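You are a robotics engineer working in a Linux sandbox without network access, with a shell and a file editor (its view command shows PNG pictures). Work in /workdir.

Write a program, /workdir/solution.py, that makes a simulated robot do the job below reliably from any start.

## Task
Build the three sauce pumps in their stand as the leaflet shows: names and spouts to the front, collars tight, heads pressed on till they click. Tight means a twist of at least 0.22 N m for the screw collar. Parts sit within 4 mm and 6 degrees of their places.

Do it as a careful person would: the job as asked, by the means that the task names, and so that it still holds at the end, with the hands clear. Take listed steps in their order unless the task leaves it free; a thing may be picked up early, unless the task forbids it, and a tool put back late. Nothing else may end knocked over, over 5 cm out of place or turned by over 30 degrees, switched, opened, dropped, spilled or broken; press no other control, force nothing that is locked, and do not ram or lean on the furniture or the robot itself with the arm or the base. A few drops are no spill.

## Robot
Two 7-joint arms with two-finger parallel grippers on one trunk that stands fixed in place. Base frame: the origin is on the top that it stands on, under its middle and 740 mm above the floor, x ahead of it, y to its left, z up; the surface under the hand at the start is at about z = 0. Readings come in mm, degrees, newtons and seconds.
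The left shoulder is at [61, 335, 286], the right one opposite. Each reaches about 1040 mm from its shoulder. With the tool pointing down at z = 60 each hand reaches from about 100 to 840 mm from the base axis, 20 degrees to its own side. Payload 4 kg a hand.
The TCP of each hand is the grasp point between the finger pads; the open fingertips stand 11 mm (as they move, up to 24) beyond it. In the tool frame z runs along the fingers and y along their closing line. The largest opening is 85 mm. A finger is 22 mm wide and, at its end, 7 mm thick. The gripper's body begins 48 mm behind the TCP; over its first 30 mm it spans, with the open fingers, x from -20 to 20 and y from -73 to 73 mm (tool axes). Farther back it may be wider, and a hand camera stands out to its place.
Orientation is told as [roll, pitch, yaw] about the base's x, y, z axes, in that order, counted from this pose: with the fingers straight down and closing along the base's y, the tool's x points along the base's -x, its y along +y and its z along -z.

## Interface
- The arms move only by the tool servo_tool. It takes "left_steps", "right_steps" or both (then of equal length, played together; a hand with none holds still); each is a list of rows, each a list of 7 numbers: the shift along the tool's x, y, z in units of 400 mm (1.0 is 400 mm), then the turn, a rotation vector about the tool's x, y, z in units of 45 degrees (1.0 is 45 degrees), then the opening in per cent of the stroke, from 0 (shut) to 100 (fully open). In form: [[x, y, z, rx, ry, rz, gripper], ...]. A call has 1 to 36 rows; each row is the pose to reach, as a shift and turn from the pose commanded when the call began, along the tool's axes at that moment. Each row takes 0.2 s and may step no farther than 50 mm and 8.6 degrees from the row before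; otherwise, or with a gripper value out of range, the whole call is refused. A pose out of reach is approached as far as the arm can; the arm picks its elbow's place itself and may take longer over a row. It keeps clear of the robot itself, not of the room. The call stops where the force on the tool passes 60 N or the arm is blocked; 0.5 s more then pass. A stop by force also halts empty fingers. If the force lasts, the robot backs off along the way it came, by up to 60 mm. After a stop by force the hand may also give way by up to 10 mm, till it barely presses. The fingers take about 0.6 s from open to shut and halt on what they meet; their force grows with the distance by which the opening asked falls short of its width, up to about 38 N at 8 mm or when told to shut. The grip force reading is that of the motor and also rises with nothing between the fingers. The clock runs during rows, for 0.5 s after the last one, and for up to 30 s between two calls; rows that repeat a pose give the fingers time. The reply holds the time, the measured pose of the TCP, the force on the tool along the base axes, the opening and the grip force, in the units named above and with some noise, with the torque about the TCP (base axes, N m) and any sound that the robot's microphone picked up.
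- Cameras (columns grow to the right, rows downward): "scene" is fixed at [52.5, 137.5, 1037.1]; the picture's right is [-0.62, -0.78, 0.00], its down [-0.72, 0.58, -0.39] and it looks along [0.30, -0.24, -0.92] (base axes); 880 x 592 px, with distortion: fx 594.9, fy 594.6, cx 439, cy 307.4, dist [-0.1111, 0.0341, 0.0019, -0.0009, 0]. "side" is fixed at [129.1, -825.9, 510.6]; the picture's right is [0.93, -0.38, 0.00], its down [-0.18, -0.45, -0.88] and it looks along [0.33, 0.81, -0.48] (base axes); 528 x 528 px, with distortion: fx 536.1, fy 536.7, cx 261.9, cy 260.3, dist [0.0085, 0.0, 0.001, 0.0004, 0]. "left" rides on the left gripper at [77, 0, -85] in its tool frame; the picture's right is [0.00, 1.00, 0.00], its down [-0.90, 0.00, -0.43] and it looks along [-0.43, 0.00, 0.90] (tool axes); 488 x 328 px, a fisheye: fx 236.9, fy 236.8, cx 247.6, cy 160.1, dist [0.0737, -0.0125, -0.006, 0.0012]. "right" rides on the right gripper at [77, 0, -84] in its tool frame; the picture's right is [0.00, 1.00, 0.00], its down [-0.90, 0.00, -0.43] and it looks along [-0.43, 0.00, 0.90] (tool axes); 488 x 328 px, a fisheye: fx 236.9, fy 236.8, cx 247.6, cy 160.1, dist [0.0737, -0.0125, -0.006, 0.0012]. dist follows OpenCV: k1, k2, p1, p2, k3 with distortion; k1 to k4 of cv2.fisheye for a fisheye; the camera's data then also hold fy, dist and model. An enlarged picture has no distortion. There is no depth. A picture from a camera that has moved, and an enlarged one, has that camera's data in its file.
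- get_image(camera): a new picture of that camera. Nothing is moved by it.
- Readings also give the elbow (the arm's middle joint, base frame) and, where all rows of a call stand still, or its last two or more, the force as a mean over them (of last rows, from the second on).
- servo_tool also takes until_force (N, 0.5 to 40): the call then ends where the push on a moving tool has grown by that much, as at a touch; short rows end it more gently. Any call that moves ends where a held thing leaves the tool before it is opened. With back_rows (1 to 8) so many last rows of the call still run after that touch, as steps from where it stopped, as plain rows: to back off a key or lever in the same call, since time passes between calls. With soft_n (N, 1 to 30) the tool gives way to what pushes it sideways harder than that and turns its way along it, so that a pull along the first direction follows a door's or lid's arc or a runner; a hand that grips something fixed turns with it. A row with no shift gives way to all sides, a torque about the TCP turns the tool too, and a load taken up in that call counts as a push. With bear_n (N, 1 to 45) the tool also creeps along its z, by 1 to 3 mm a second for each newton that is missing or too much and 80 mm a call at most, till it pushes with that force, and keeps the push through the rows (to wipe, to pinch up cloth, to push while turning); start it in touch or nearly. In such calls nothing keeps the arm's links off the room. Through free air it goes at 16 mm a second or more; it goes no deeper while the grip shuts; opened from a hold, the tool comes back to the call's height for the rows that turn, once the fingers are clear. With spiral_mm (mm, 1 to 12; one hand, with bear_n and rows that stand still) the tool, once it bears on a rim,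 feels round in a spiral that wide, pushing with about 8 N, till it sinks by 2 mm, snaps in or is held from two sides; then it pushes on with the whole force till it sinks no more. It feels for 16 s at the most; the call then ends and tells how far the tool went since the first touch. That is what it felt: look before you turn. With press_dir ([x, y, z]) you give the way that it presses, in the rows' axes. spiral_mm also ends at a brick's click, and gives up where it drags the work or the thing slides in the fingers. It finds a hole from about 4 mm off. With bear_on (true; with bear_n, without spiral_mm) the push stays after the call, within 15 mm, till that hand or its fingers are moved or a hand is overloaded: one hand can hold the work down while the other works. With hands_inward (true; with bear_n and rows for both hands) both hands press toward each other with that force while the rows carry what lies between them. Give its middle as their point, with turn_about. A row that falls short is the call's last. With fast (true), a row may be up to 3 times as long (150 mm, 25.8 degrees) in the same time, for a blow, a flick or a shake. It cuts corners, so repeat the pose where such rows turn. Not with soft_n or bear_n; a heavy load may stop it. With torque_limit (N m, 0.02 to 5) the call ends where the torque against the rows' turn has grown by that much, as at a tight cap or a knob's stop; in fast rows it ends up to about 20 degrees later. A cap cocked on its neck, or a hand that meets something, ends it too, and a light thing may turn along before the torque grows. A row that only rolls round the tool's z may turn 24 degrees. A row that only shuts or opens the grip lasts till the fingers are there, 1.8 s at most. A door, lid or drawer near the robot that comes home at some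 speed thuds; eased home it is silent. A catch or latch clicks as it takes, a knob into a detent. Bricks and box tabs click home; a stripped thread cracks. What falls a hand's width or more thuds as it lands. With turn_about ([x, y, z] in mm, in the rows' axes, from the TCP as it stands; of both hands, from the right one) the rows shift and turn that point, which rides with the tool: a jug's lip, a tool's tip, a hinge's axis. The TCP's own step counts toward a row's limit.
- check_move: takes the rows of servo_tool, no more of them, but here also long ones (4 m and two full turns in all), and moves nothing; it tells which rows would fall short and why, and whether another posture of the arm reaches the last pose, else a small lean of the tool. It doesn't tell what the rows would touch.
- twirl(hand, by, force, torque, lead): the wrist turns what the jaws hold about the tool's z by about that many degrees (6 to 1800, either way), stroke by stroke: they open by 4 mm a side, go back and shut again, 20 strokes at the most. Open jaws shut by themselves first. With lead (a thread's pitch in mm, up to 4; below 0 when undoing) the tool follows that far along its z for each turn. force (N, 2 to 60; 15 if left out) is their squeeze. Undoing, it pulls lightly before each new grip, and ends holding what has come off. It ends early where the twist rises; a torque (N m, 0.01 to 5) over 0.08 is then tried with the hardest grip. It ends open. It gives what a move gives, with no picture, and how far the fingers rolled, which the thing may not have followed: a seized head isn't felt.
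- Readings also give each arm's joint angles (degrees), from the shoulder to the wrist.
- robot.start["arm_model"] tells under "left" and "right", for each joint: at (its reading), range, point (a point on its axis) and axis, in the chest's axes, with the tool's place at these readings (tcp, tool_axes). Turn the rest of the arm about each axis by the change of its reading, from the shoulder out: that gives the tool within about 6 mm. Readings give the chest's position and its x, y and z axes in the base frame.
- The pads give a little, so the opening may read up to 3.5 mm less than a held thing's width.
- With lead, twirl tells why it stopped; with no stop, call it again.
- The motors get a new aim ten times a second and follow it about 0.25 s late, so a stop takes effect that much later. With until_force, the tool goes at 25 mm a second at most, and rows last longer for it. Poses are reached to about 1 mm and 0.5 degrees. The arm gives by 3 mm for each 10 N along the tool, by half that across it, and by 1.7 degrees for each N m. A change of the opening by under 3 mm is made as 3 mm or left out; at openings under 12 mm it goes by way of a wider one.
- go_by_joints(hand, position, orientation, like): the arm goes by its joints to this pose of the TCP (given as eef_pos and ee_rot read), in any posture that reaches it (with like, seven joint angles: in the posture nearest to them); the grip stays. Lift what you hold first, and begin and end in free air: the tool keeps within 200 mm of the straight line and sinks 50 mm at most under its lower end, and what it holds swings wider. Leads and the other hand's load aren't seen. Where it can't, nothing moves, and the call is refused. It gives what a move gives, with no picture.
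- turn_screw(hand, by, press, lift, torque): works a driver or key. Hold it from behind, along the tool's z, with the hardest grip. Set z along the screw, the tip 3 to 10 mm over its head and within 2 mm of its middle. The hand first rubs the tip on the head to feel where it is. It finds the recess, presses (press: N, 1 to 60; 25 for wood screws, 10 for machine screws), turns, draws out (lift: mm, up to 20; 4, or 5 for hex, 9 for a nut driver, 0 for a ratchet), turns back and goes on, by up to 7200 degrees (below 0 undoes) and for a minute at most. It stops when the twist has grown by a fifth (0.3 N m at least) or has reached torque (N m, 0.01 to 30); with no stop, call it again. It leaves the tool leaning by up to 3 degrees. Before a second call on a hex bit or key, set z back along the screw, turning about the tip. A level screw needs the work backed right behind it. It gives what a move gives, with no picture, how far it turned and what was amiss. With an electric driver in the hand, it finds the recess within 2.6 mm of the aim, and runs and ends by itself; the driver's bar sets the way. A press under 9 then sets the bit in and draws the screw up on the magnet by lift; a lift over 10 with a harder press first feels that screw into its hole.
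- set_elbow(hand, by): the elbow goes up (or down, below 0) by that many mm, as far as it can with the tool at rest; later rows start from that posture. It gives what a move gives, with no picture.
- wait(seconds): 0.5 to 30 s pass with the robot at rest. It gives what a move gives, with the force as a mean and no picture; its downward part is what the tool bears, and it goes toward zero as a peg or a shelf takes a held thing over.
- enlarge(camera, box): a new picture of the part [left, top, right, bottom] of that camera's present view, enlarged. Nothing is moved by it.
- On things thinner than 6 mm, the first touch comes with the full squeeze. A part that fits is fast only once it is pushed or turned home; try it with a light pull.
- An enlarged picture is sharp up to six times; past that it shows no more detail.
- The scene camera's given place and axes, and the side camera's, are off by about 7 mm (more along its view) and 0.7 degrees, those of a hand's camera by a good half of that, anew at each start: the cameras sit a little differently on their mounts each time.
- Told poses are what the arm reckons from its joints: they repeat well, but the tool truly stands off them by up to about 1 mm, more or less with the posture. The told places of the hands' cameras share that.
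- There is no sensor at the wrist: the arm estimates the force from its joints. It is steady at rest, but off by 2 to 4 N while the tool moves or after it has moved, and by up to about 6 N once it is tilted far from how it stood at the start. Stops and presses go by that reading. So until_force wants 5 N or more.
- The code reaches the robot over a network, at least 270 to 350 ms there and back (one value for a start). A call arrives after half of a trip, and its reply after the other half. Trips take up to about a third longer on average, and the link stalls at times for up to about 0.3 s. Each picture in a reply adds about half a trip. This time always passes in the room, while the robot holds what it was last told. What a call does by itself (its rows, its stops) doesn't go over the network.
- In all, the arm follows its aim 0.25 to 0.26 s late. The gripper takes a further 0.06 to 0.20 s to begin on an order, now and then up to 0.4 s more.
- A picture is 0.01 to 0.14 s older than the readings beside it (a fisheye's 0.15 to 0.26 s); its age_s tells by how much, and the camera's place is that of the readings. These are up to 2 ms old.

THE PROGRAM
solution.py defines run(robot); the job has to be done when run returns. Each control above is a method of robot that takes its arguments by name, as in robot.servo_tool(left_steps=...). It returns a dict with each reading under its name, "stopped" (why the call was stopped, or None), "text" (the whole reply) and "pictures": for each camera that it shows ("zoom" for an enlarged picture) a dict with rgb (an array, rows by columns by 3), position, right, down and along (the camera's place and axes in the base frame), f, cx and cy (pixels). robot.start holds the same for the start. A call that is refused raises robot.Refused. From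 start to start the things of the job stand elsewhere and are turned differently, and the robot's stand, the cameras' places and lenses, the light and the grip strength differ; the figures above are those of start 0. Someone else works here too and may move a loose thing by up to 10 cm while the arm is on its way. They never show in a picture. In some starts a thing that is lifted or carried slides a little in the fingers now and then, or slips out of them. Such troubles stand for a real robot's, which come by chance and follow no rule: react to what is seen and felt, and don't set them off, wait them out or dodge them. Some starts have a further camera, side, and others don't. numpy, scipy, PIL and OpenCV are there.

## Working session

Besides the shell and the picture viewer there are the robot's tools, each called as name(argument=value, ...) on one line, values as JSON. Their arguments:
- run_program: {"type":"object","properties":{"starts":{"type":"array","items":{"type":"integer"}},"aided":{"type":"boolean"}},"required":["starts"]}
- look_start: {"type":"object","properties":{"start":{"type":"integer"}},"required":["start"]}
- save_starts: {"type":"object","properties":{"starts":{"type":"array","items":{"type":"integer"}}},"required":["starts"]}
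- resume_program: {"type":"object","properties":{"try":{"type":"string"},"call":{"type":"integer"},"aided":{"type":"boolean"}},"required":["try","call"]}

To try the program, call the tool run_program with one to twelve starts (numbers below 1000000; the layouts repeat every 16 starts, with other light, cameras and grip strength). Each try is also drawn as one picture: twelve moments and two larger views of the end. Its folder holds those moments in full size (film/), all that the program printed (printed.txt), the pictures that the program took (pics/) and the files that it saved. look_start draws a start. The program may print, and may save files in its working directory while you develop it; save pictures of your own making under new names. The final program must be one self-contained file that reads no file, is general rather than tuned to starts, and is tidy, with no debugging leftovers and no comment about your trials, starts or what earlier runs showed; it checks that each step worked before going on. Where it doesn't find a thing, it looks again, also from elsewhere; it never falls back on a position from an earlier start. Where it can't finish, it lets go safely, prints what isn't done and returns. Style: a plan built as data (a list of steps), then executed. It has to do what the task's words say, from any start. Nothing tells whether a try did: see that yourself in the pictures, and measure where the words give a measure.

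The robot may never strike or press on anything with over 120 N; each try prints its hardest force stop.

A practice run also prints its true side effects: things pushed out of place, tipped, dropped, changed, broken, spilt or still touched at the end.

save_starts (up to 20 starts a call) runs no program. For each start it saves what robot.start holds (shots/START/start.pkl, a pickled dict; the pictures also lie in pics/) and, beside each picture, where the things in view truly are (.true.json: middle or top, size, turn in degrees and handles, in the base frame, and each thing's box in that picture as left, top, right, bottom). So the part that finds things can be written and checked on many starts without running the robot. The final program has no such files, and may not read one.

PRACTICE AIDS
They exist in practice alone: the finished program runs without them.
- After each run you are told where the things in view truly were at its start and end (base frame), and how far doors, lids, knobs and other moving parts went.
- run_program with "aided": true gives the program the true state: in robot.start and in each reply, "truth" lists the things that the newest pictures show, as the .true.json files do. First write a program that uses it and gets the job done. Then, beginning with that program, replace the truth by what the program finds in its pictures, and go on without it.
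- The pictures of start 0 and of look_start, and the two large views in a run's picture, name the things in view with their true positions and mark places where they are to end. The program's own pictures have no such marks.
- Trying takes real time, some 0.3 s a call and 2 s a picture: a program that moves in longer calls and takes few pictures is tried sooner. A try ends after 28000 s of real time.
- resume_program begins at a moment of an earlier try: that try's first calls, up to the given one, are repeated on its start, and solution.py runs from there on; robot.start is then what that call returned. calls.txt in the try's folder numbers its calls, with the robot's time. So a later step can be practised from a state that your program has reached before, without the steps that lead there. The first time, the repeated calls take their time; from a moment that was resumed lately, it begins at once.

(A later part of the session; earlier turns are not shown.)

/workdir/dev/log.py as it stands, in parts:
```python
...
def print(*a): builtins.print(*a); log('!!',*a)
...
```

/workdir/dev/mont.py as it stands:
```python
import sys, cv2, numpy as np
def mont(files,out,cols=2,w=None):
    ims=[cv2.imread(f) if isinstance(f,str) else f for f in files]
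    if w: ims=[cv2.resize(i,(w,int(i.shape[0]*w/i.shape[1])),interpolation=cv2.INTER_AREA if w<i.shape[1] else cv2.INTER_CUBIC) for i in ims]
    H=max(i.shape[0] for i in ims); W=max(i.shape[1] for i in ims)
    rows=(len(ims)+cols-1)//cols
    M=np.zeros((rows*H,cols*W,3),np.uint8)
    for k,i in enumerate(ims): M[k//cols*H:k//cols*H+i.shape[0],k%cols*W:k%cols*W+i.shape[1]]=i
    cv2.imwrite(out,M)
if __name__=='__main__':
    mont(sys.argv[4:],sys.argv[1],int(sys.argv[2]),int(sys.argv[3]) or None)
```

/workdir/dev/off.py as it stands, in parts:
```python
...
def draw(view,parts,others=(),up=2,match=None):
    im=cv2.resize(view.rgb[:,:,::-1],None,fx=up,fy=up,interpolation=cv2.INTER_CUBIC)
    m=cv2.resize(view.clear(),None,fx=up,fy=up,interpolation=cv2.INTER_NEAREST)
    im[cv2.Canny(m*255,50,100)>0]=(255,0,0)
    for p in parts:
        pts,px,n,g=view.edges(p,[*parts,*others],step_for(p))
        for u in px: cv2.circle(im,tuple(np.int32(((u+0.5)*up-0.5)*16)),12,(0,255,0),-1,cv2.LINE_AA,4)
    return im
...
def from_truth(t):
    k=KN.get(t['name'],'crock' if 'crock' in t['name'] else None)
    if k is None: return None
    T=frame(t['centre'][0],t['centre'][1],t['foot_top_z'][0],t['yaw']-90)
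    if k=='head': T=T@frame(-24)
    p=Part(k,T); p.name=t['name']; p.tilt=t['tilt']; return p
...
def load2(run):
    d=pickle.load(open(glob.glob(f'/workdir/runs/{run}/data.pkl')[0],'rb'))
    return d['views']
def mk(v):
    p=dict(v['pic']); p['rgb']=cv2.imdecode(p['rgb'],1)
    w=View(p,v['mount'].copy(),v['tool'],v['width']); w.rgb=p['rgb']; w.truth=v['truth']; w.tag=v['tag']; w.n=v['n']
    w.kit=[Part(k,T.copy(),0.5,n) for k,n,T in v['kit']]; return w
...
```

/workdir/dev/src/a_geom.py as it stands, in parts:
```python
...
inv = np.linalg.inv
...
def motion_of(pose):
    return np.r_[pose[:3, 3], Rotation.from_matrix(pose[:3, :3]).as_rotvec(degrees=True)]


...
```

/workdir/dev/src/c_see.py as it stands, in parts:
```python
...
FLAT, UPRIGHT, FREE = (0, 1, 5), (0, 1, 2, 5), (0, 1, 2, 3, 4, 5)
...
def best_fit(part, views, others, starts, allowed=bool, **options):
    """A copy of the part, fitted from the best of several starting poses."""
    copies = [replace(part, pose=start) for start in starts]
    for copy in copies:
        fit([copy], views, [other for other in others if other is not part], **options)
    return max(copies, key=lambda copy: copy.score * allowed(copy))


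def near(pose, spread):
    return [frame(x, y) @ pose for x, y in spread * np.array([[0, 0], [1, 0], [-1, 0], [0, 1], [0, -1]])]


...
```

```bash
cd /workdir && grep -v 'align' runs/018_start73/log.txt | cut -c1-215 | head -48; cat > dev/t35.py <<'E'
import sys; sys.path.insert(0,'dev')
from off import *
vs=load2(sys.argv[1]); W=[mk(v) for v in vs if v['tag'].endswith('check')][:2]
tp=from_truth([t for t in W[0].truth if t['name']=='drip pan'][0]); kit=[p for p in W[0].kit if p.kind!='pan']
for fr in (FLAT,UPRIGHT,FREE):
    for s in near(tp.pose,3):
        f=best_fit(tp,W,kit,[s],freedom=fr); print(fr,'%.2f'%f.score,motion_of(inv(tp.pose)@f.pose).round(1))
mont([draw(w,[tp],kit,up=1) for w in W],'dev/o.png',2,650)
E
OMP_NUM_THREADS=1 python dev/t35.py 018_start73
```

```text
   #1 r pick/peek servo 9  t 1314 [ 225.3 -489.1  119.8] [  -0.3  -24.  -147.7] F [-0.9 -0.9  0.2] w 21.3 q [-12  20   8 133  23  45  34] 
   #2 picture 0 f 424
  refit pick 1 True pan [ 216.6 -472.7    0. ] yaw 121.7 lean 0.0 sc 0.87 | true-est [-0.6 -0.3  0. ] dyaw -180 tilt 0 z [0.0, 18.0]
   #3 r handy_way/pick servo 3  t 1317 [ 272.8 -459.1   80.6] [   0.1  -24.1 -148.5] F [-1.7 -1.3 -0.5] w 21.3 q [ -7  29   6 128  20  42  26] 
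   #4 picture 1 f 357
  refit pick 2 True pan [ 215.9 -473.     0. ] yaw 121.7 lean 0.0 sc 0.81 | true-est [0.1 0.  0. ] dyaw -180 tilt 0 z [0.0, 18.0]
   #7 r pick/lower servo 8 {'until_force': 7} t 1324 [ 271.3 -460.4   35.7] [   0.   -24.  -148.5] F [-2.5 -0.8  0.3] w 21.3 q [ -6  36   8 130  22  33  24] 
  -> 0.27128933561019153
   #8 r handy_way/pick servo 1  t 1326 [ 271.3 -460.3   35.9] [  -0.1  -24.  -148. ] F [-1.3 -1.6  0.5] w 3.2 q [ -6  36   8 130  23  33  24] 
   #9 r handy_way/put_down servo 22  t 1331 [ 451.9 -216.2   66.1] [ -0.2 -23.7 120. ] F [0.  0.5 0.8] w 2.9 q [  4  40   6 105 -31  52 -36] 
   #10 picture 2 f 310
  inhand False pan [ 441.2 -160.5   30. ] yaw 29.9 lean 0.4 sc 0.81 | true-est [-1.1 -0.6  0. ] dyaw -180 tilt 3 z [28.0, 49.0]
   #15 r put_down/lower servo 6 {'until_force': 7} t 1340 [ 451.5 -216.3   35.9] [ -0.3 -24.  120.3] F [-0.5 -0.4 -0.5] w 3.2 q [  3  44   5 105 -33  48 -34] stopped in row 6 (right hand): the force on the tool chan
  -> 7.105427357601002e-15
   #16 r handy_way/put_down servo 1  t 1341 [ 451.3 -216.2   35. ] [ -0.1 -24.  120.1] F [ 0.2  0.2 -1.2] w 12.0 q [  4  44   5 105 -33  48 -34] 
   #17 r handy_way/put_down servo 2  t 1343 [ 450.7 -216.6   80.5] [ -0.2 -23.9 120.1] F [ 0.8  2.  -1.7] w 12.0 q [  5  39   6 104 -30  54 -37] 
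  way right cost 44 lean 0 turn 90
   #18 r pick/peek servo 4  t 1345 [ 416.1 -154.5   93.2] [  0.   0. 120.] F [-0.7  0.3 -2.4] w 20.7 q [ 40  30  20 114 -15  39 -71] 
   #19 picture 3 f 302
  refit pick 1 True pan [ 440.4 -160.8    0. ] yaw 29.6 lean 0.0 sc 0.90 | true-est [-0.4 -0.2  0. ] dyaw -180 tilt 0 z [0.0, 18.0]
   #20 r pick servo 3  t 1347 [ 446.6 -209.3   77.6] [  0.2  -0.2 119.6] F [ 2.2  1.5 -1.9] w 20.7 q [ 30  33  18 113 -16  37 -62] 
   #21 picture 4 f 306
  refit pick 2 True pan [ 440.8 -161.2    0. ] yaw 29.6 lean 0.0 sc 0.90 | true-est [-0.8  0.2  0. ] dyaw -180 tilt 0 z [0.0, 18.0]
   #27 r pick/lower servo 6 {'until_force': 7} t 1357 [ 447.2 -208.1   32.9] [  0.1   0.  119.6] F [0.1 0.8 0.2] w 20.7 q [ 28  38  15 114 -19  30 -60] 
  -> -0.16070083253865164
   #28 r pick servo 1  t 1359 [ 447.6 -208.    33.6] [ -0.1   0.  119.6] F [0.2 0.9 1.5] w 3.2 q [ 28  38  15 114 -19  30 -60] 
   #29 r set_in/peek servo 20  t 1364 [ 373.2 -456.   189.3] [ 0.3  0.1 89.7] F [ 0.3 -1.3 -2.2] w 2.9 q [  8  14  37 117 -10  52 -56] 
   #30 r set_in/peek set_e  {'by': 300} t 1365 [ 373.2 -456.   189.2] [ 0.3  0.1 89.8] F [ 0.4 -1.1 -2.3] w 2.9 q [  8  14  37 117 -10  52 -56] 
   #31 picture 5 f 335
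  refit set_in 1 True stand [ 456.  -471.4    0. ] yaw 179.7 lean 0.0 sc 0.72 | true-est [0.  0.4 0. ] dyaw 0 tilt 0 z [0.0, 26.0]
   #32 r set_in servo 10  t 1370 [ 373.9 -514.    73.5] [-0.2 -0.2 89.3] F [-1.1  0.9  0. ] w 2.9 q [-10  31  29 121 -27  34 -33] 
   #33 picture 6 f 252
  inhand False pan [ 393.  -470.    40.1] yaw -0.7 lean 0.3 sc 0.90 | true-est [-1.9  0.1 -0.1] dyaw 180 tilt 3 z [38.0, 59.0]
   #36 r set_in/lower servo 8 {'until_force': 7} t 1378 [ 398.5 -516.1   39.6] [-0.5  0.  89.7] F [0.2 0.3 0.3] w 3.2 q [-11  37  25 119 -30  30 -32] stopped in row 8 (right hand): the force on the tool changed by a
  -> 0.0
   #37 r set_in servo 2 {'bear_n': 10, 'spiral_mm': 4, 'press_dir': [1.2246001683497691e-16, 0.008726535498373935, 0.9999619230641713]} t 1395 [ 399.9 -517.5   38.7] [ 0.3 -0.1 88. ] F [-5.2 13.2  6.8] w 4.0 q [-11 
         ['the right tool went since the first touch: [1.4, -1.5, -0.8]']
   #38 r set_in servo 1  t 1398 [ 399.2 -516.9   39.5] [ 0.1 -0.2 88.6] F [-0.8  1.1 -0.4] w 12.7 q [-11  37  26 118 -30  32 -33] 
   #39 r check servo 6  t 1401 [ 420.2 -480.2  192.7] [-0.1  0.3 87.7] F [-0.2 -0.2 -2.3] w 12.7 q [  6  21  37 108 -15  56 -54] 
   #40 r check/straighten servo 5  t 1403 [ 420.2 -480.   339.6] [-0.1  0.3 87.7] F [-0.2 -0.2 -1.3] w 12.7 q [  9  12  39  89  -7  81 -61] 
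  setback the right arm stopped on its way: out of reach
!! OFF (0, 0) 1 z 39.5 (array([-0.3,  0.8,  0. ]), 0, [6.0, 24.0], -91.0) [ 4.1 -0.9  1.7]
!! the right arm stopped on its way: out of reach
  setback no hand can take it as it lies
!! no hand can take it as it lies
  setback no hand can take it as it lies
!! no hand can take it as it lies
  setback no hand can take it as it liesTraceback (most recent call last):
  File "/workdir/dev/t35.py", line 4, in <module>
    tp=from_truth([t for t in W[0].truth if t['name']=='drip pan'][0]); kit=[p for p in W[0].kit if p.kind!='pan']
                              ~^^^
IndexError: list index out of range
```

View /workdir/dev/o.png

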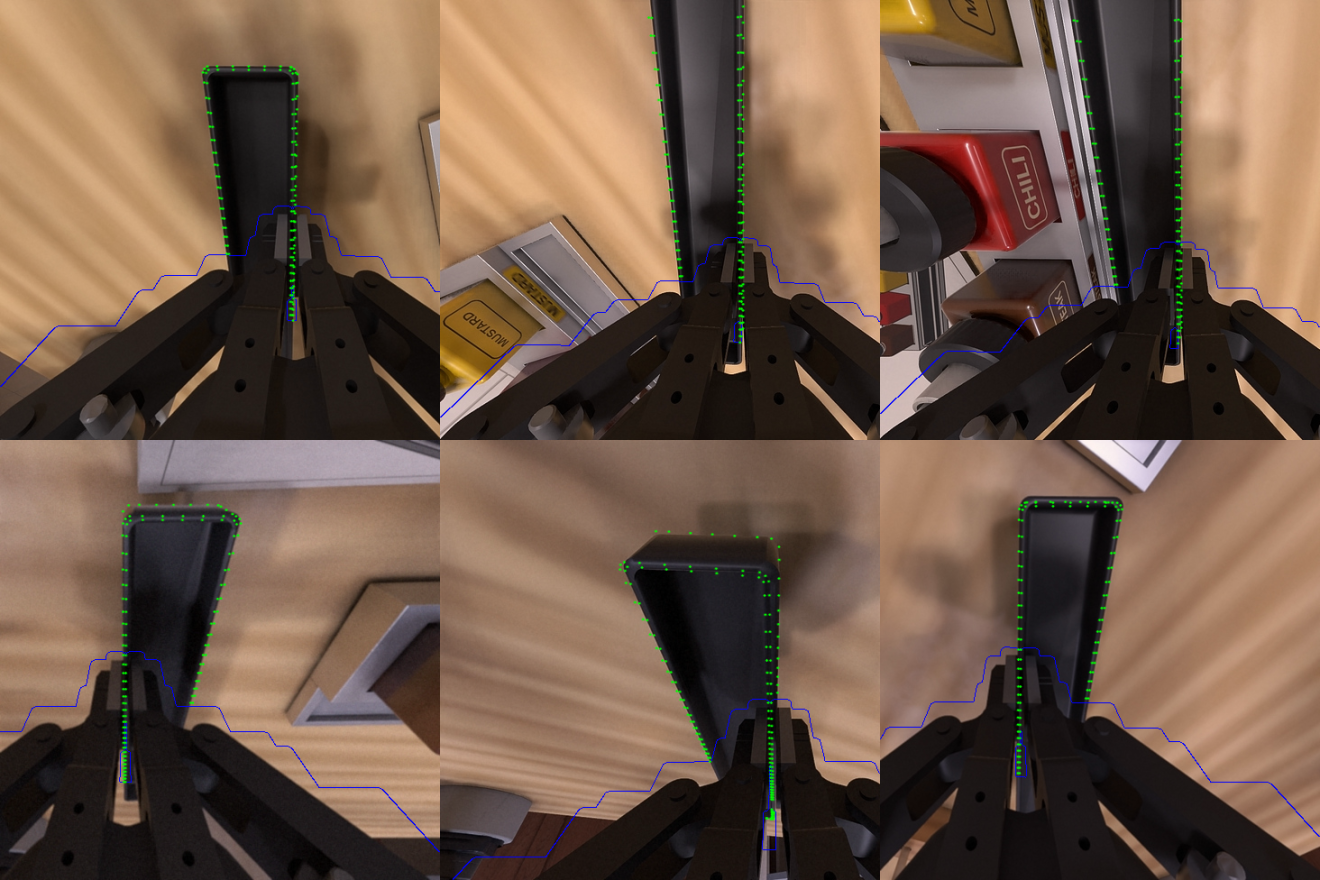

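```bash
cd /workdir && ls dev/src && wc -l dev/src/* && cat dev/src/h_job.py
```

```text
a_geom.py
b_model.py
c_see.py
c_seek.py
c_sfind.py
d_kin.py
e_room.py
f_arm.py
g_hold.py
h_job.py
   67 dev/src/a_geom.py
  187 dev/src/b_model.py
  179 dev/src/c_see.py
   79 dev/src/c_seek.py
  127 dev/src/c_sfind.py
   62 dev/src/d_kin.py
  109 dev/src/e_room.py
  163 dev/src/f_arm.py
   85 dev/src/g_hold.py
  597 dev/src/h_job.py
 1655 total


# ------------------------------------------------------------------------------- the plan

@dataclass(frozen=True)
class Step:
    """One part of the leaflet: what it is, where it goes in the stand, and how it's made fast."""
    kind: str
    name: str
    pump: str
    place: tuple
    fastening: str = ""

    def __str__(self):
        return f"{self.pump} {self.kind}"


PUMPS = (("steak", -PITCH), ("chili", 0.0), ("mustard", PITCH))
LAYERS = (("crock", ""), ("barrel", ""), ("collar", "screw"), ("plunger", "push"), ("head", "push"))
PLAN = [*(Step(kind, sauce if kind == "crock" else kind, sauce, (POCKET_X, y, HOLDS[kind].seat), fastening)
          for kind, fastening in LAYERS for sauce, y in PUMPS),
        Step("pan", "pan", "drip", (RECESS_X, 0.0, RECESS_FLOOR))]

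GUIDES = {"barrel": "crock", "collar": "barrel", "plunger": "barrel", "head": "plunger"}
TIGHT_TORQUE, THREAD_PITCH = 0.3, 3.0
ATTEMPTS, SEEN = 8, 0.4
PARKING = {"left": 42, "right": -45}
SURVEY = {"left": (-50, -20, 10), "right": (-75, -45, -15, 15, 45, 75)}
ORBIT = ((55, 150, 100), (100, 200, 130), (150, 150, -10), (-150, 220, 30), (-100, 150, 110), (-55, 220, 40))


# ------------------------------------------------------------------------------ the bench

class Bench:
    """The arms and what is known of the table: finding things and getting about."""

    def __init__(self, robot):
        self.arms = [Arm(robot, side) for side in ("left", "right")]
        self.kit, self.worktop = [], np.empty((0, 3))

    @property
    def stand(self):
        return self.kit[0]

    def room(self, *without):
        away = [*without, *(arm.load for arm in self.arms)]
        return Room([part for part in self.kit if part not in away], self.worktop)

    def park(self, arm):
        goal = around(arm.side, PARKING[arm.side], 420, 320)
        if norm((arm.pose - goal)[:3, 3]) > 20:
            arm.travel(goal, self.room())

    def go(self, arm, goal):
        for other in self.arms:
            if other is not arm:
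                self.park(other)
        arm.travel(goal, self.room())

    def vantages(self, arm, poses):
        """Those of some tool poses that are clear and easy to take, with their costs; earlier ones cost less."""
        room, body = self.room(), arm.body
        costs = [strain(arm.side, pose, body, room) + 4 * rank if room.gap(moved(pose, body)) >= 8 else np.inf
                 for rank, pose in enumerate(poses)]
        return [(cost, arm, pose) for cost, pose in zip(costs, poses) if cost < 65]

    def take(self, vantages):
        """Goes to the best of some vantages that can be reached; returns the arm that did, if any."""
        for _, arm, pose in sorted(vantages, key=lambda vantage: vantage[0])[:3]:
            with suppress(Blocked):
                self.go(arm, pose)
                return arm
        return None

    def peek(self, arm, tool, height):
        """Goes over a tool pose, set back so that the camera looks straight at what lies under it."""
        room = self.room()
        poses = [raised(tool, height) @ frame(-back) for back in (60, 45, 25, 0)]
        poses = [raised(pose, max(room.lift(moved(pose, arm.body)), 0)) for pose in poses]
        if not self.take(self.vantages(arm, poses)):
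            self.go(arm, poses[-1])

    def scan(self, radius=420):
        """Views of the whole table from high above."""
        views = []
        for arm in self.arms:
            for bearing in SURVEY[arm.side]:
                with suppress(Blocked):
                    self.go(arm, around(arm.side, bearing, radius, 320))
                    views += [arm.picture([30, 0, 260, 230]), arm.picture([228, 0, 458, 230])]
        return views

    def orbit(self, arm, centre):
        """Views of one spot from all round it."""
        bearing, views = polar(arm.side, frame(*centre) @ DOWN)[0], []
        for turn, height, back in ORBIT:
            poses = [frame(*centre, height + extra, bearing + turn) @ frame(-back) @ DOWN for extra in (0, 40, 80)]
            if self.take(self.vantages(arm, poses)):
                views += [arm.look(moved(frame(*centre), rod(radius, 0, 20).cloud(30))) for radius in (150, 55)]
        return views

    def survey(self):
        """Finds the kit, and on the way how each camera sits on its hand."""
        for arm in self.arms:
            arm.straighten()
        for radius in (420, 340, 500):
            scanned = self.scan(radius)
            stand = find_stand(scanned)
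            if stand.score > 0.22:
                break
        else:
            raise Setback("the stand is nowhere to be seen")
        self.kit, views = [stand, find_leaflet(stand, scanned)], []
        for arm in sorted(self.arms, key=lambda arm: norm(SHOULDER[arm.side] - stand.pose[:3, 3])):
            spoke = stand.pose[:2, 3] - [20, 0] - SHOULDER[arm.side][:2]
            centre = SHOULDER[arm.side][:2] + spoke * min(1, 540 / norm(spoke))
            close = self.orbit(arm, centre)
            marks = sorted((part for part in self.kit if part.kind not in ("leaflet", "plunger")),
                           key=lambda part: norm(part.pose[:2, 3] - centre))
            calibrate(arm.mount, marks[:3], close)
            views += close + [view for view in scanned if view.mount is arm.mount]
            self.kit = find_kit(stand, views)
            fit([part for part in self.kit if part.kind not in ("leaflet", "plunger")],
                [view for view in views if view.mount is arm.mount], self.kit[1:2], (2, 1.5, 1), mount=arm.mount)
            fit(self.kit[:1] + self.kit[2:], views, self.kit[1:2], (2, 1.5, 1))
        self.worktop = np.vstack([part.cloud(100) for part in self.kit])

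    def refit(self, part, views, spread=3.0):
        """Corrects a part's pose from close views; tells whether they show it."""
        found = best_fit(part, views, self.kit, near(part.pose, spread))
        if part.kind in ROUND:
            found = best_fit(part, views, self.kit, [found.pose, *all_near(part.pose, 3.6)], reaches=(1.5, 1, 1))
        if len(views) > 1:
            tipped = [found.pose @ frame(z=40) @ twist([0, 0, 0, *turn[:2, 3], 0]) @ frame(z=-40)
                      for turn in near(frame(), 7)]
            higher = best_fit(part, views, self.kit, [raised(found.pose, z) for z in (0, 4, -4)], freedom=UPRIGHT)
            askew = best_fit(part, views, self.kit, tipped, freedom=FREE, reaches=(6, 4, 2.5, 1.5, 1, 1))
            found = max((found, 0), (higher, 0.05), (askew, 0.11), key=lambda pair: pair[0].score - pair[1])[0]
        if found.score > SEEN:
            part.pose, part.score = found.pose, found.score
        return found.score > SEEN

    def seek(self, part):
        """Looks for a part round the spot where it was last, and then all over the table."""
        known = [other for other in self.kit if other is not part]
        rests = RESTS[part.kind] + (frame(z=RACKED),) * (part.kind == "plunger")
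        lying = lambda centre, half: next((found for found in find(
            part.kind, Sweep(views, centre, half, STOCK[part.kind].cell), known, rests) if found.name == part.name), None)
        views = self.overview(part.pose[:2, 3])
        found = max(filter(None, (lying(part.pose[:2, 3], 170), find_fallen(part, views, known, self.room(part)))),
                    key=lambda found: found.score, default=None)
        if found is None:
            views += self.scan(460)
            found = lying(self.stand.pose[:2, 3], 540)
        if found is None:
            raise Setback("it is nowhere to be seen")
        part.pose, part.score = found.pose, found.score

    def seek_stand(self):
        """Finds the stand anew, and with it what has been built in it."""
        views = self.overview(self.stand.pose[:2, 3])
        built = [part for part in self.kit[1:] if part.kind in HOLDS and part.pose[2, 3] > 4
                 and norm((part.pose - self.stand.pose)[:2, 3]) < 110]
        starts = [self.stand.pose, find_stand(views, self.stand.pose[:2, 3], 280).pose]
        found = best_fit(self.stand, views, [], starts, reaches=(6, 4, 2, 1.5, 1))
        for part in [*built, self.stand]:
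            part.pose = found.pose @ inv(self.stand.pose) @ part.pose
        self.stand.score = found.score

    def overview(self, spot):
        """Views of a spot and its surroundings from three sides."""
        arm = min(self.arms, key=lambda arm: abs(norm(spot - SHOULDER[arm.side][:2]) - 420))
        bearing, radius = polar(arm.side, frame(*spot) @ DOWN)[:2]
        arm.opening, views = STROKE, []
        for turn in (50, 130, -90):
            poses = [around(arm.side, bearing, reach, height, turn) for height in (230, 320)
                     for reach in (np.clip(radius, 300, 620), np.clip(radius, 350, 500))]
            if self.take(self.vantages(arm, poses)):
                views += [arm.picture([40, 0, 280, 240]), arm.picture([208, 0, 448, 240])]
        return views

    def find_name(self, crock):
        """Looks at a crock's faces and turns its frame so that x points out of the one with the name."""
        arms = sorted(self.arms, key=lambda arm: abs(norm(crock.pose[:2, 3] - SHOULDER[arm.side][:2]) - 430))
        strokes = np.full(4, np.nan)
        for arm in arms:
            arm.opening = STROKE
            faces = {quarter: crock.pose @ frame(yaw=90 * quarter) for quarter in np.flatnonzero(np.isnan(strokes))}
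            for quarter in sorted(faces, key=lambda q: polar(arm.side, faces[q] @ frame(70, 0, 100, 180) @ DOWN)[5]):
                poses = [faces[quarter] @ frame(yaw=skew) @ frame(out, 0, height, 180) @ DOWN
                         for out, height in ((70, 110), (30, 120), (60, 180), (-5, 140)) for skew in (0, 30, -30)]
                if self.take(self.vantages(arm, poses)):
                    view = arm.look(crock.cloud(100))
                    if not self.refit(crock, [view]):
                        crock.score = 0
                        raise Setback("it is not where it was")
                    strokes[quarter] = lettering(crock.pose @ frame(yaw=90 * quarter), view, self.kit)
            seen = np.sort(strokes[~np.isnan(strokes)])
            if len(seen) > 1 and seen[-1] > max(2 * seen[-2], 0.13):
                crock.pose = crock.pose @ frame(yaw=90 * np.nanargmax(strokes))
                return True
        return False


RESTS = {"crock": (frame(), frame(z=28, pitch=90)),
         "barrel": (frame(), frame(z=3.9, pitch=78.2)),
         "collar": (frame(), frame(z=17, pitch=180), frame(z=23.6, pitch=90)),
         "plunger": (frame(), frame(z=6, pitch=90)),
         "head": (frame(), frame(z=13, roll=90) @ frame(yaw=-9), frame(z=13, roll=-90) @ frame(yaw=9)),
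         "pan": (frame(),)}


# -------------------------------------------------------------------------------- the job

@dataclass(frozen=True, eq=False)
class Way:
    """A way to carry a part: with which arm, gripped how, and to which pose."""
    cost: float
    arm: Arm
    opening: float
    grasp: np.ndarray
    goal: np.ndarray


class Job(Bench):
    """Carries out the plan."""

    def __init__(self, robot):
        super().__init__(robot)
        self.parts, self.named, self.fast, self.tried = {}, set(), set(), []

    def persist(self, title, action, *arguments):
        """Does something, with fresh attempts after setbacks; tells whether it is done."""
        self.tried = []
        for _ in range(ATTEMPTS):
            try:
                action(*arguments)
                return True
            except Setback as setback:
                print(f"{title}: {setback}")
        return False

    def attempt(self, step):
        part = self.part_for(step)
        self.let_go()
        if self.stand.score == 0:
            self.seek_stand()
        if part.score == 0:
            self.seek(part)
            self.named.discard(part)
            self.fast.discard(step)
        if part.kind == "crock" and part not in self.named:
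            self.stand_up(part)
            if not self.find_name(part):
                self.move_aside(part)
                raise Setback("its name can't be made out where it stood")
            self.named.add(part)
        if step not in self.fast and not self.is_in(step):
            way = self.handy_way(part, lambda part: alike(part.kind, self.seat(step)))
            self.pick(part, way)
            self.set_in(step, way.arm, inv(self.seat(step)) @ way.goal)
        if step.fastening and step not in self.fast:
            getattr(self, step.fastening)(step)
            self.fast.add(step)
        if part.kind == "head":
            self.aim_spout(step)
        self.check(step)

    def part_for(self, step):
        if step not in self.parts:
            spare = [part for part in self.kit if part.name == step.name and part not in self.parts.values()]
            if not spare:
                spare = [Part(step.kind, self.stand.pose.copy(), name=step.name)]
                self.kit += spare
            self.parts[step] = min(spare, key=lambda part: norm((part.pose - self.stand.pose)[:2, 3]))
        return self.parts[step]

    def guide(self, step):
        """The part that takes this step's part."""
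        return next((part for other, part in self.parts.items()
                     if (other.pump, other.kind) == (step.pump, GUIDES.get(step.kind))), self.stand)

    def seat(self, step):
        """Where a step's part belongs: in the stand, on the axis of the part that takes it."""
        pose, guide = self.stand.pose @ frame(*step.place), self.guide(step)
        if guide is not self.stand:
            pose[:2, 3] = moved(guide.pose, np.array([0, 0, max(solid.z1 for solid in guide.solids)]))[:2]
        return pose

    def misfit(self, step):
        """How far a step's part is from its seat: sideways, in height, and by angle."""
        part = self.parts[step]
        error = min((motion_of(inv(seat) @ part.pose) for seat in alike(step.kind, self.seat(step))),
                    key=lambda motion: abs(motion[5]))
        return norm(error[:2]), error[2], norm(error[3:6 if SYMMETRY[step.kind] else 5])

    def is_in(self, step):
        aside, height, angle = self.misfit(step)
        return aside < 3.8 and height < HOLDS[step.kind].perch + 2.8 and angle < 5.5

    # Picking up

    def ways(self, part, goals):
        """The ways to carry a part to one of some goals, the best first."""
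        room, ways = self.room(part), []
        for arm in self.arms:
            idle = norm((arm.pose - self.stand.pose)[:2, 3]) / 100
            for cost, opening, grasp, goal in transfers(arm.side, part, goals, room):
                again = sum(other is arm and np.trace((part.pose @ grasp)[:3, :3].T @ tool[:3, :3]) > 2.6
                            for other, tool in self.tried)
                ways.append(Way(cost + idle + 25 * again, arm, opening, grasp, goal))
        return sorted(ways, key=lambda way: way.cost)

    def passable(self, part, ways):
        """The first of some ways on which the arm has room to carry the part, if there is one."""
        room, hold = self.room(part), HOLDS[part.kind]
        for way in ways[:30]:
            body = np.vstack([cloud_of(gripper(round(hold.width)), 12),
                              moved(inv(way.grasp), cloud_of(part.solids, 12))])
            goal = raised(way.goal @ way.grasp, hold.entry + 24)
            if route(way.arm.side, part.pose @ way.grasp, goal, room, body, SLIDE, 0, CARRYING_STEP):
                return way
        return None

    def free_places(self, part, rests):
        """Poses for a part on open table, within easy reach of an arm."""
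        room, places = self.room(part), []
        spots = np.array(list(itertools.product(range(180, 520, 20), range(-760, 400, 20))), float)
        reach = np.array([np.abs(norm(spots - SHOULDER[arm.side][:2], axis=1) - 420) for arm in self.arms])
        merit = (np.minimum(room.space(spots), 130) - 0.25 * reach.min(0)
                 - 0.05 * norm(spots - part.pose[:2, 3], axis=1))
        for _ in range(3):
            spot = spots[np.argmax(merit)]
            merit[norm(spots - spot, axis=1) < 80] = -np.inf
            for rest, yaw in itertools.product(rests, range(0, 360, 30)):
                middle = replace(part, pose=rest).cloud(100).mean(0)
                place = frame(*spot, yaw=yaw) @ frame(*-middle[:2]) @ rest
                if room.gap(replace(part, pose=place).cloud(8) * [1, 1, 0] + [0, 0, 2]) >= 8:
                    places.append(place)
        return places

    def carry(self, part, way):
        self.pick(part, way)
        self.put_down(way.arm, way.goal)

    def make_room(self):
        """Moves the heads that the growing pumps would hem in to open table, while that is easy."""
        poses, later = {part: part.pose for part in self.kit}, {}
        for step in PLAN:
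            part = self.part_for(step)
            if step.kind == "head" and part.score:
                later[part] = self.outlook(part, part.pose, lambda part: alike("head", self.seat(step)))
            part.pose = self.seat(step)
        for part in self.kit:
            part.pose = poses.get(part, self.stand.pose)
        for part in later:
            if later[part] > 15 + self.outlook(part, part.pose, self.upright_places):
                self.persist("moving a head aside", self.move_aside, part)

    def upright_places(self, part):
        return self.free_places(part, [frame()])

    def move_aside(self, part):
        self.let_go()
        if part.score == 0:
            self.seek(part)
        self.carry(part, self.handy_way(part, self.upright_places))

    def stand_up(self, part):
        """Sets a part that has fallen over on its foot again."""
        if lean_of(part.pose) > 8:
            self.carry(part, self.handy_way(part, self.upright_places))

    def handy_way(self, part, goals_of):
        """The best way to one of a part's goals; if there is none, it is laid down anew so that there is."""
        for _ in range(3):
            way = self.passable(part, self.ways(part, goals_of(part)))
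            if way:
                return way
            ways = self.ways(part, self.free_places(part, RESTS[part.kind]))
            distinct = {id(way.goal): way for way in reversed(ways)}.values()
            way = self.passable(part, sorted(distinct, key=lambda way: way.cost + self.outlook(part, way.goal, goals_of)))
            if not way:
                break
            self.carry(part, way)
        raise Setback("no hand can take it as it lies")

    def outlook(self, part, pose, goals_of):
        """The cost of carrying a part to one of its goals from another pose."""
        here, part.pose = part.pose, pose
        ways = self.ways(part, goals_of(part))
        part.pose = here
        return ways[0].cost if ways else 1000 + 5 * lean_of(pose)

    def pick(self, part, way):
        arm, grasp, hold, before = way.arm, way.grasp, HOLDS[part.kind], part.pose
        self.tried.append((arm, part.pose @ grasp))
        arm.opening = way.opening
        self.peek(arm, part.pose @ grasp, 60)
        views = [arm.look(part.cloud(100))]
        if self.refit(part, views, 5):
            arm.travel(raised(part.pose @ grasp, 45), self.room(part))
            views.append(arm.look(part.cloud(100)))
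        if not self.refit(part, views):
            part.score = 0
            self.tried.pop()
            raise Setback("it is not where it was")
        if norm(motion_of(inv(before) @ part.pose)) > 9:
            self.tried.pop()
            raise Setback("it lies otherwise than it seemed")
        tool, part.tone = part.pose @ grasp, tint(part, views, self.kit)
        arm.align(tool, 16)
        if arm.lower(tool) < 2.5:
            arm.open(0)
            if max(hold.width - 3.5, 1) < arm.width < hold.width + 3.5:
                error = (inv(tool) @ arm.pose)[:3, 3]
                arm.load, arm.grasp = part, grasp @ frame(error[0], 0, error[2])
                part.pose = arm.pose @ inv(arm.grasp)
                return
            arm.open(way.opening)
        arm.shift([0, 0, 50])
        raise Setback("the fingers did not close on it")

    # Setting down

    def set_in(self, step, arm, turn):
        hold, guide = HOLDS[step.kind], self.guide(step)
        tool = lambda back=0.0: self.seat(step) @ frame(back) @ turn @ arm.grasp
        left = lambda: (arm.pose - tool())[2, 3]
        for trial in range(3):
            self.peek(arm, tool(hold.run_up), hold.entry + 20)
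            if not self.refit(guide, [arm.look(guide.cloud(100))], 2):
                self.stand.score = 0
                raise Setback(f"the {guide.kind} is not where it was")
            arm.travel(raised(tool(hold.run_up), hold.entry + 24), self.room())
            self.mend_grasp(arm, 0.4 if trial else 1)
            arm.align(tool(), hold.entry + 2)
            arm.lower(tool(), 3)
            if step.fastening == "push" and left() < hold.entry + 3:
                self.start_push(step, arm, tool())
            elif step.kind == "pan" or (left() > hold.loose and not self.mend_grasp(arm)):
                arm.feel_round()
            if left() < hold.loose:
                return self.release(arm)
            print(f"{step}: it stops {left():.0f} mm over its seat")
            arm.shift([0, 0, hold.entry + 20 - left()])
        raise Setback("it does not go in")

    def start_push(self, step, arm, tool):
        """Presses a held part in as hard as the grip allows; if it gives no way, it may stand on the rim."""
        left, clicked = arm.press(tool, 24)
        if not clicked and left > HOLDS[step.kind].perch:
            arm.feel_round()
            clicked = arm.press(tool, 24)[1]
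        if clicked:
            self.fast.add(step)

    def mend_grasp(self, arm, caution=1.0):
        """Looks whether the load has sunk, slid or swung between the pads, and allows for that."""
        part, closing = arm.load, arm.pose[:3, 1]
        pads = frame(*moved(arm.pose, np.array([0, 0, fingertip(arm.width) - 8])),
                     yaw=np.degrees(np.arctan2(-closing[0], closing[1])))
        corners = part.cloud(100)
        view = arm.look(np.vstack([corners, corners - [0, 0, SLIDE]]))
        best, deepest = replace(part, score=-1), int(corners[:, 2].max() - pads[2, 3]) + 10
        for freedom, slides, swings, doubt in (((1, 2, 5), (0,), (0,), 0), ((0, 1, 2, 5), (0, -4, 4, -8, 8), (0,), 0.12),
                                               ((0, 1, 2, 4), (0, -6, 6), (0, -13, 13), 0.2)):
            starts = [pads @ frame(slide, 0, -sink, pitch=swing) @ inv(pads) @ part.pose
                      for sink, slide, swing in itertools.product(range(0, deepest, 3), slides, swings)]
            found = best_fit(part, [view], [], starts, freedom=freedom, axes=pads, reaches=(3, 2, 1.5, 1, 1),
                             allowed=lambda copy: (copy.cloud(100) - corners).mean(0)[2] < 6)
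            best = max(best, replace(found, score=found.score - doubt), key=lambda copy: copy.score)
        slid = norm(best.cloud(100) - corners, axis=1).max() > caution * HOLDS[part.kind].blur
        if slid:
            part.pose, arm.grasp = best.pose, inv(best.pose) @ arm.pose
        return slid

    def put_down(self, arm, goal):
        self.go(arm, raised(goal @ arm.grasp, SLIDE + 14))
        self.mend_grasp(arm)
        arm.align(goal @ arm.grasp, 6)
        arm.lower(goal @ arm.grasp, 8)
        arm.load.pose = goal
        self.release(arm)
        arm.shift([0, 0, 45])

    def release(self, arm):
        arm.load = None
        arm.open(arm.width + 9)

    def let_go(self):
        """Sets what a hand still holds down on the table."""
        for arm in (arm for arm in self.arms if arm.load is not None):
            room, hand = self.room(), cloud_of(gripper(round(arm.width + 8)), 10)
            places = sorted(self.free_places(arm.load, RESTS[arm.load.kind]), key=lambda goal: (
                strain(arm.side, goal @ arm.grasp, hand, room) + lean_of(goal)
                + norm(motion_of(inv(arm.pose) @ goal @ arm.grasp)) / 20))
            for goal in places[:12:3]:
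                with suppress(Blocked):
                    self.put_down(arm, goal)
                    break
            else:
                raise Setback("there is no way to put it down")

    # Making fast

    def upright_tool(self, step, height, opening, turns=ALL_ROUND):
        """An arm and its tool pose straight over a step's seat, as near as may be to how it stands."""
        room, hand, ways = self.room(self.parts[step]), cloud_of(gripper(round(opening)), 10), []
        for arm, turn in itertools.product(self.arms, turns):
            tool = self.seat(step) @ frame(z=height, yaw=turn) @ DOWN
            change = motion_of(inv(arm.pose) @ tool)
            ways.append((strain(arm.side, tool, hand, room, 30) + norm(change[:3]) / 20 + norm(change[3:]) / 10,
                         arm, tool))
        cost, arm, tool = min(ways, key=lambda way: way[0])
        if cost == np.inf:
            raise Setback("no hand can get at it")
        return arm, tool

    def screw(self, step):
        hold, collar = HOLDS["collar"], self.parts[step]
        arm, tool = self.upright_tool(step, hold.lowest + fingertip(hold.width), hold.width + 12)
        tool = raised(tool, np.clip(self.misfit(step)[1], 0, hold.perch))
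        arm.opening = hold.width + 12
        if norm(motion_of(inv(tool) @ arm.pose)) > 12:
            self.go(arm, raised(tool, 40))
        arm.line(tool, 5, until_force=8)
        arm.line(tool)
        for _ in range(3):
            stopped = arm.call("twirl", hand=arm.side, by=900, force=20, torque=TIGHT_TORQUE, lead=THREAD_PITCH)
            arm.opening = arm.width
            if stopped:
                break
        collar.pose = self.seat(step)
        if "torque" not in (stopped or ""):
            raise Setback(f"it does not come tight: {stopped}")

    def push(self, step):
        """Presses a part home with the shut fingertips."""
        hold = HOLDS[step.kind]
        arm, tool = self.upright_tool(step, hold.height + fingertip(0), 0)
        self.go(arm, raised(tool, hold.perch + 18))
        arm.open(0)
        arm.align(tool, hold.perch + 4)
        arm.lower(tool, 3)
        left = arm.press(tool, 50)[0]
        arm.shift([0, 0, 25])
        arm.opening = STROKE / 2
        self.parts[step].pose[2, 3] = step.place[2] + max(left, 0)
        if left > 2:
            raise Setback(f"it stays {left:.0f} mm from home")

    def aim_spout(self, step):
        """Turns a head on its pump till its spout points to the front."""
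        hold, head = HOLDS["head"], self.parts[step]
        askew = yaw_of(inv(self.seat(step)) @ head.pose)
        if abs(askew) > 3.5:
            arm, tool = self.upright_tool(step, hold.lowest + fingertip(hold.width), hold.width + 12, (askew, askew + 180))
            arm.opening = hold.width + 12
            self.go(arm, raised(tool, 30))
            arm.align(tool, 0)
            arm.open(0)
            arm.line(tool @ frame(yaw=askew))
            self.release(arm)
            head.pose = head.pose @ frame(yaw=-askew)

    def check(self, step):
        """Looks at a part from two places and measures how it sits."""
        part = self.parts[step]
        arm, tool = self.upright_tool(step, max(HOLDS[step.kind].height, 150 * (step.kind == "pan")) + 40, 60)
        self.go(arm, tool)
        views = [arm.look(part.cloud(100))]
        self.peek(arm, tool, 20)
        views.append(arm.look(part.cloud(100)))
        if not self.refit(part, views) or (step.kind == "pan" and tint(part, views)[0] > STOCK["pan"].light[1]):
            part.score = 0
            raise Setback("it is not seen in its place")
        aside, height, angle = self.misfit(step)
        if height > 2.8:
            self.fast.discard(step)
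        if aside > 3.8 or abs(height) > 2.8 or angle > 5.5:
            raise Setback(f"it sits {aside:.0f} mm aside, {height:.0f} mm high and {angle:.0f} degrees off")


def run(robot):
    job, todo = Job(robot), list(PLAN)
    try:
        job.survey()
        job.make_room()
        while todo and job.persist(todo[0], job.attempt, todo[0]):
            todo.pop(0)
        job.let_go()
        for arm in job.arms:
            job.park(arm)
    except Setback as setback:
        print(setback)
    print("Not done: " + ", ".join(map(str, todo)) if todo else "All three pumps are built.")
```

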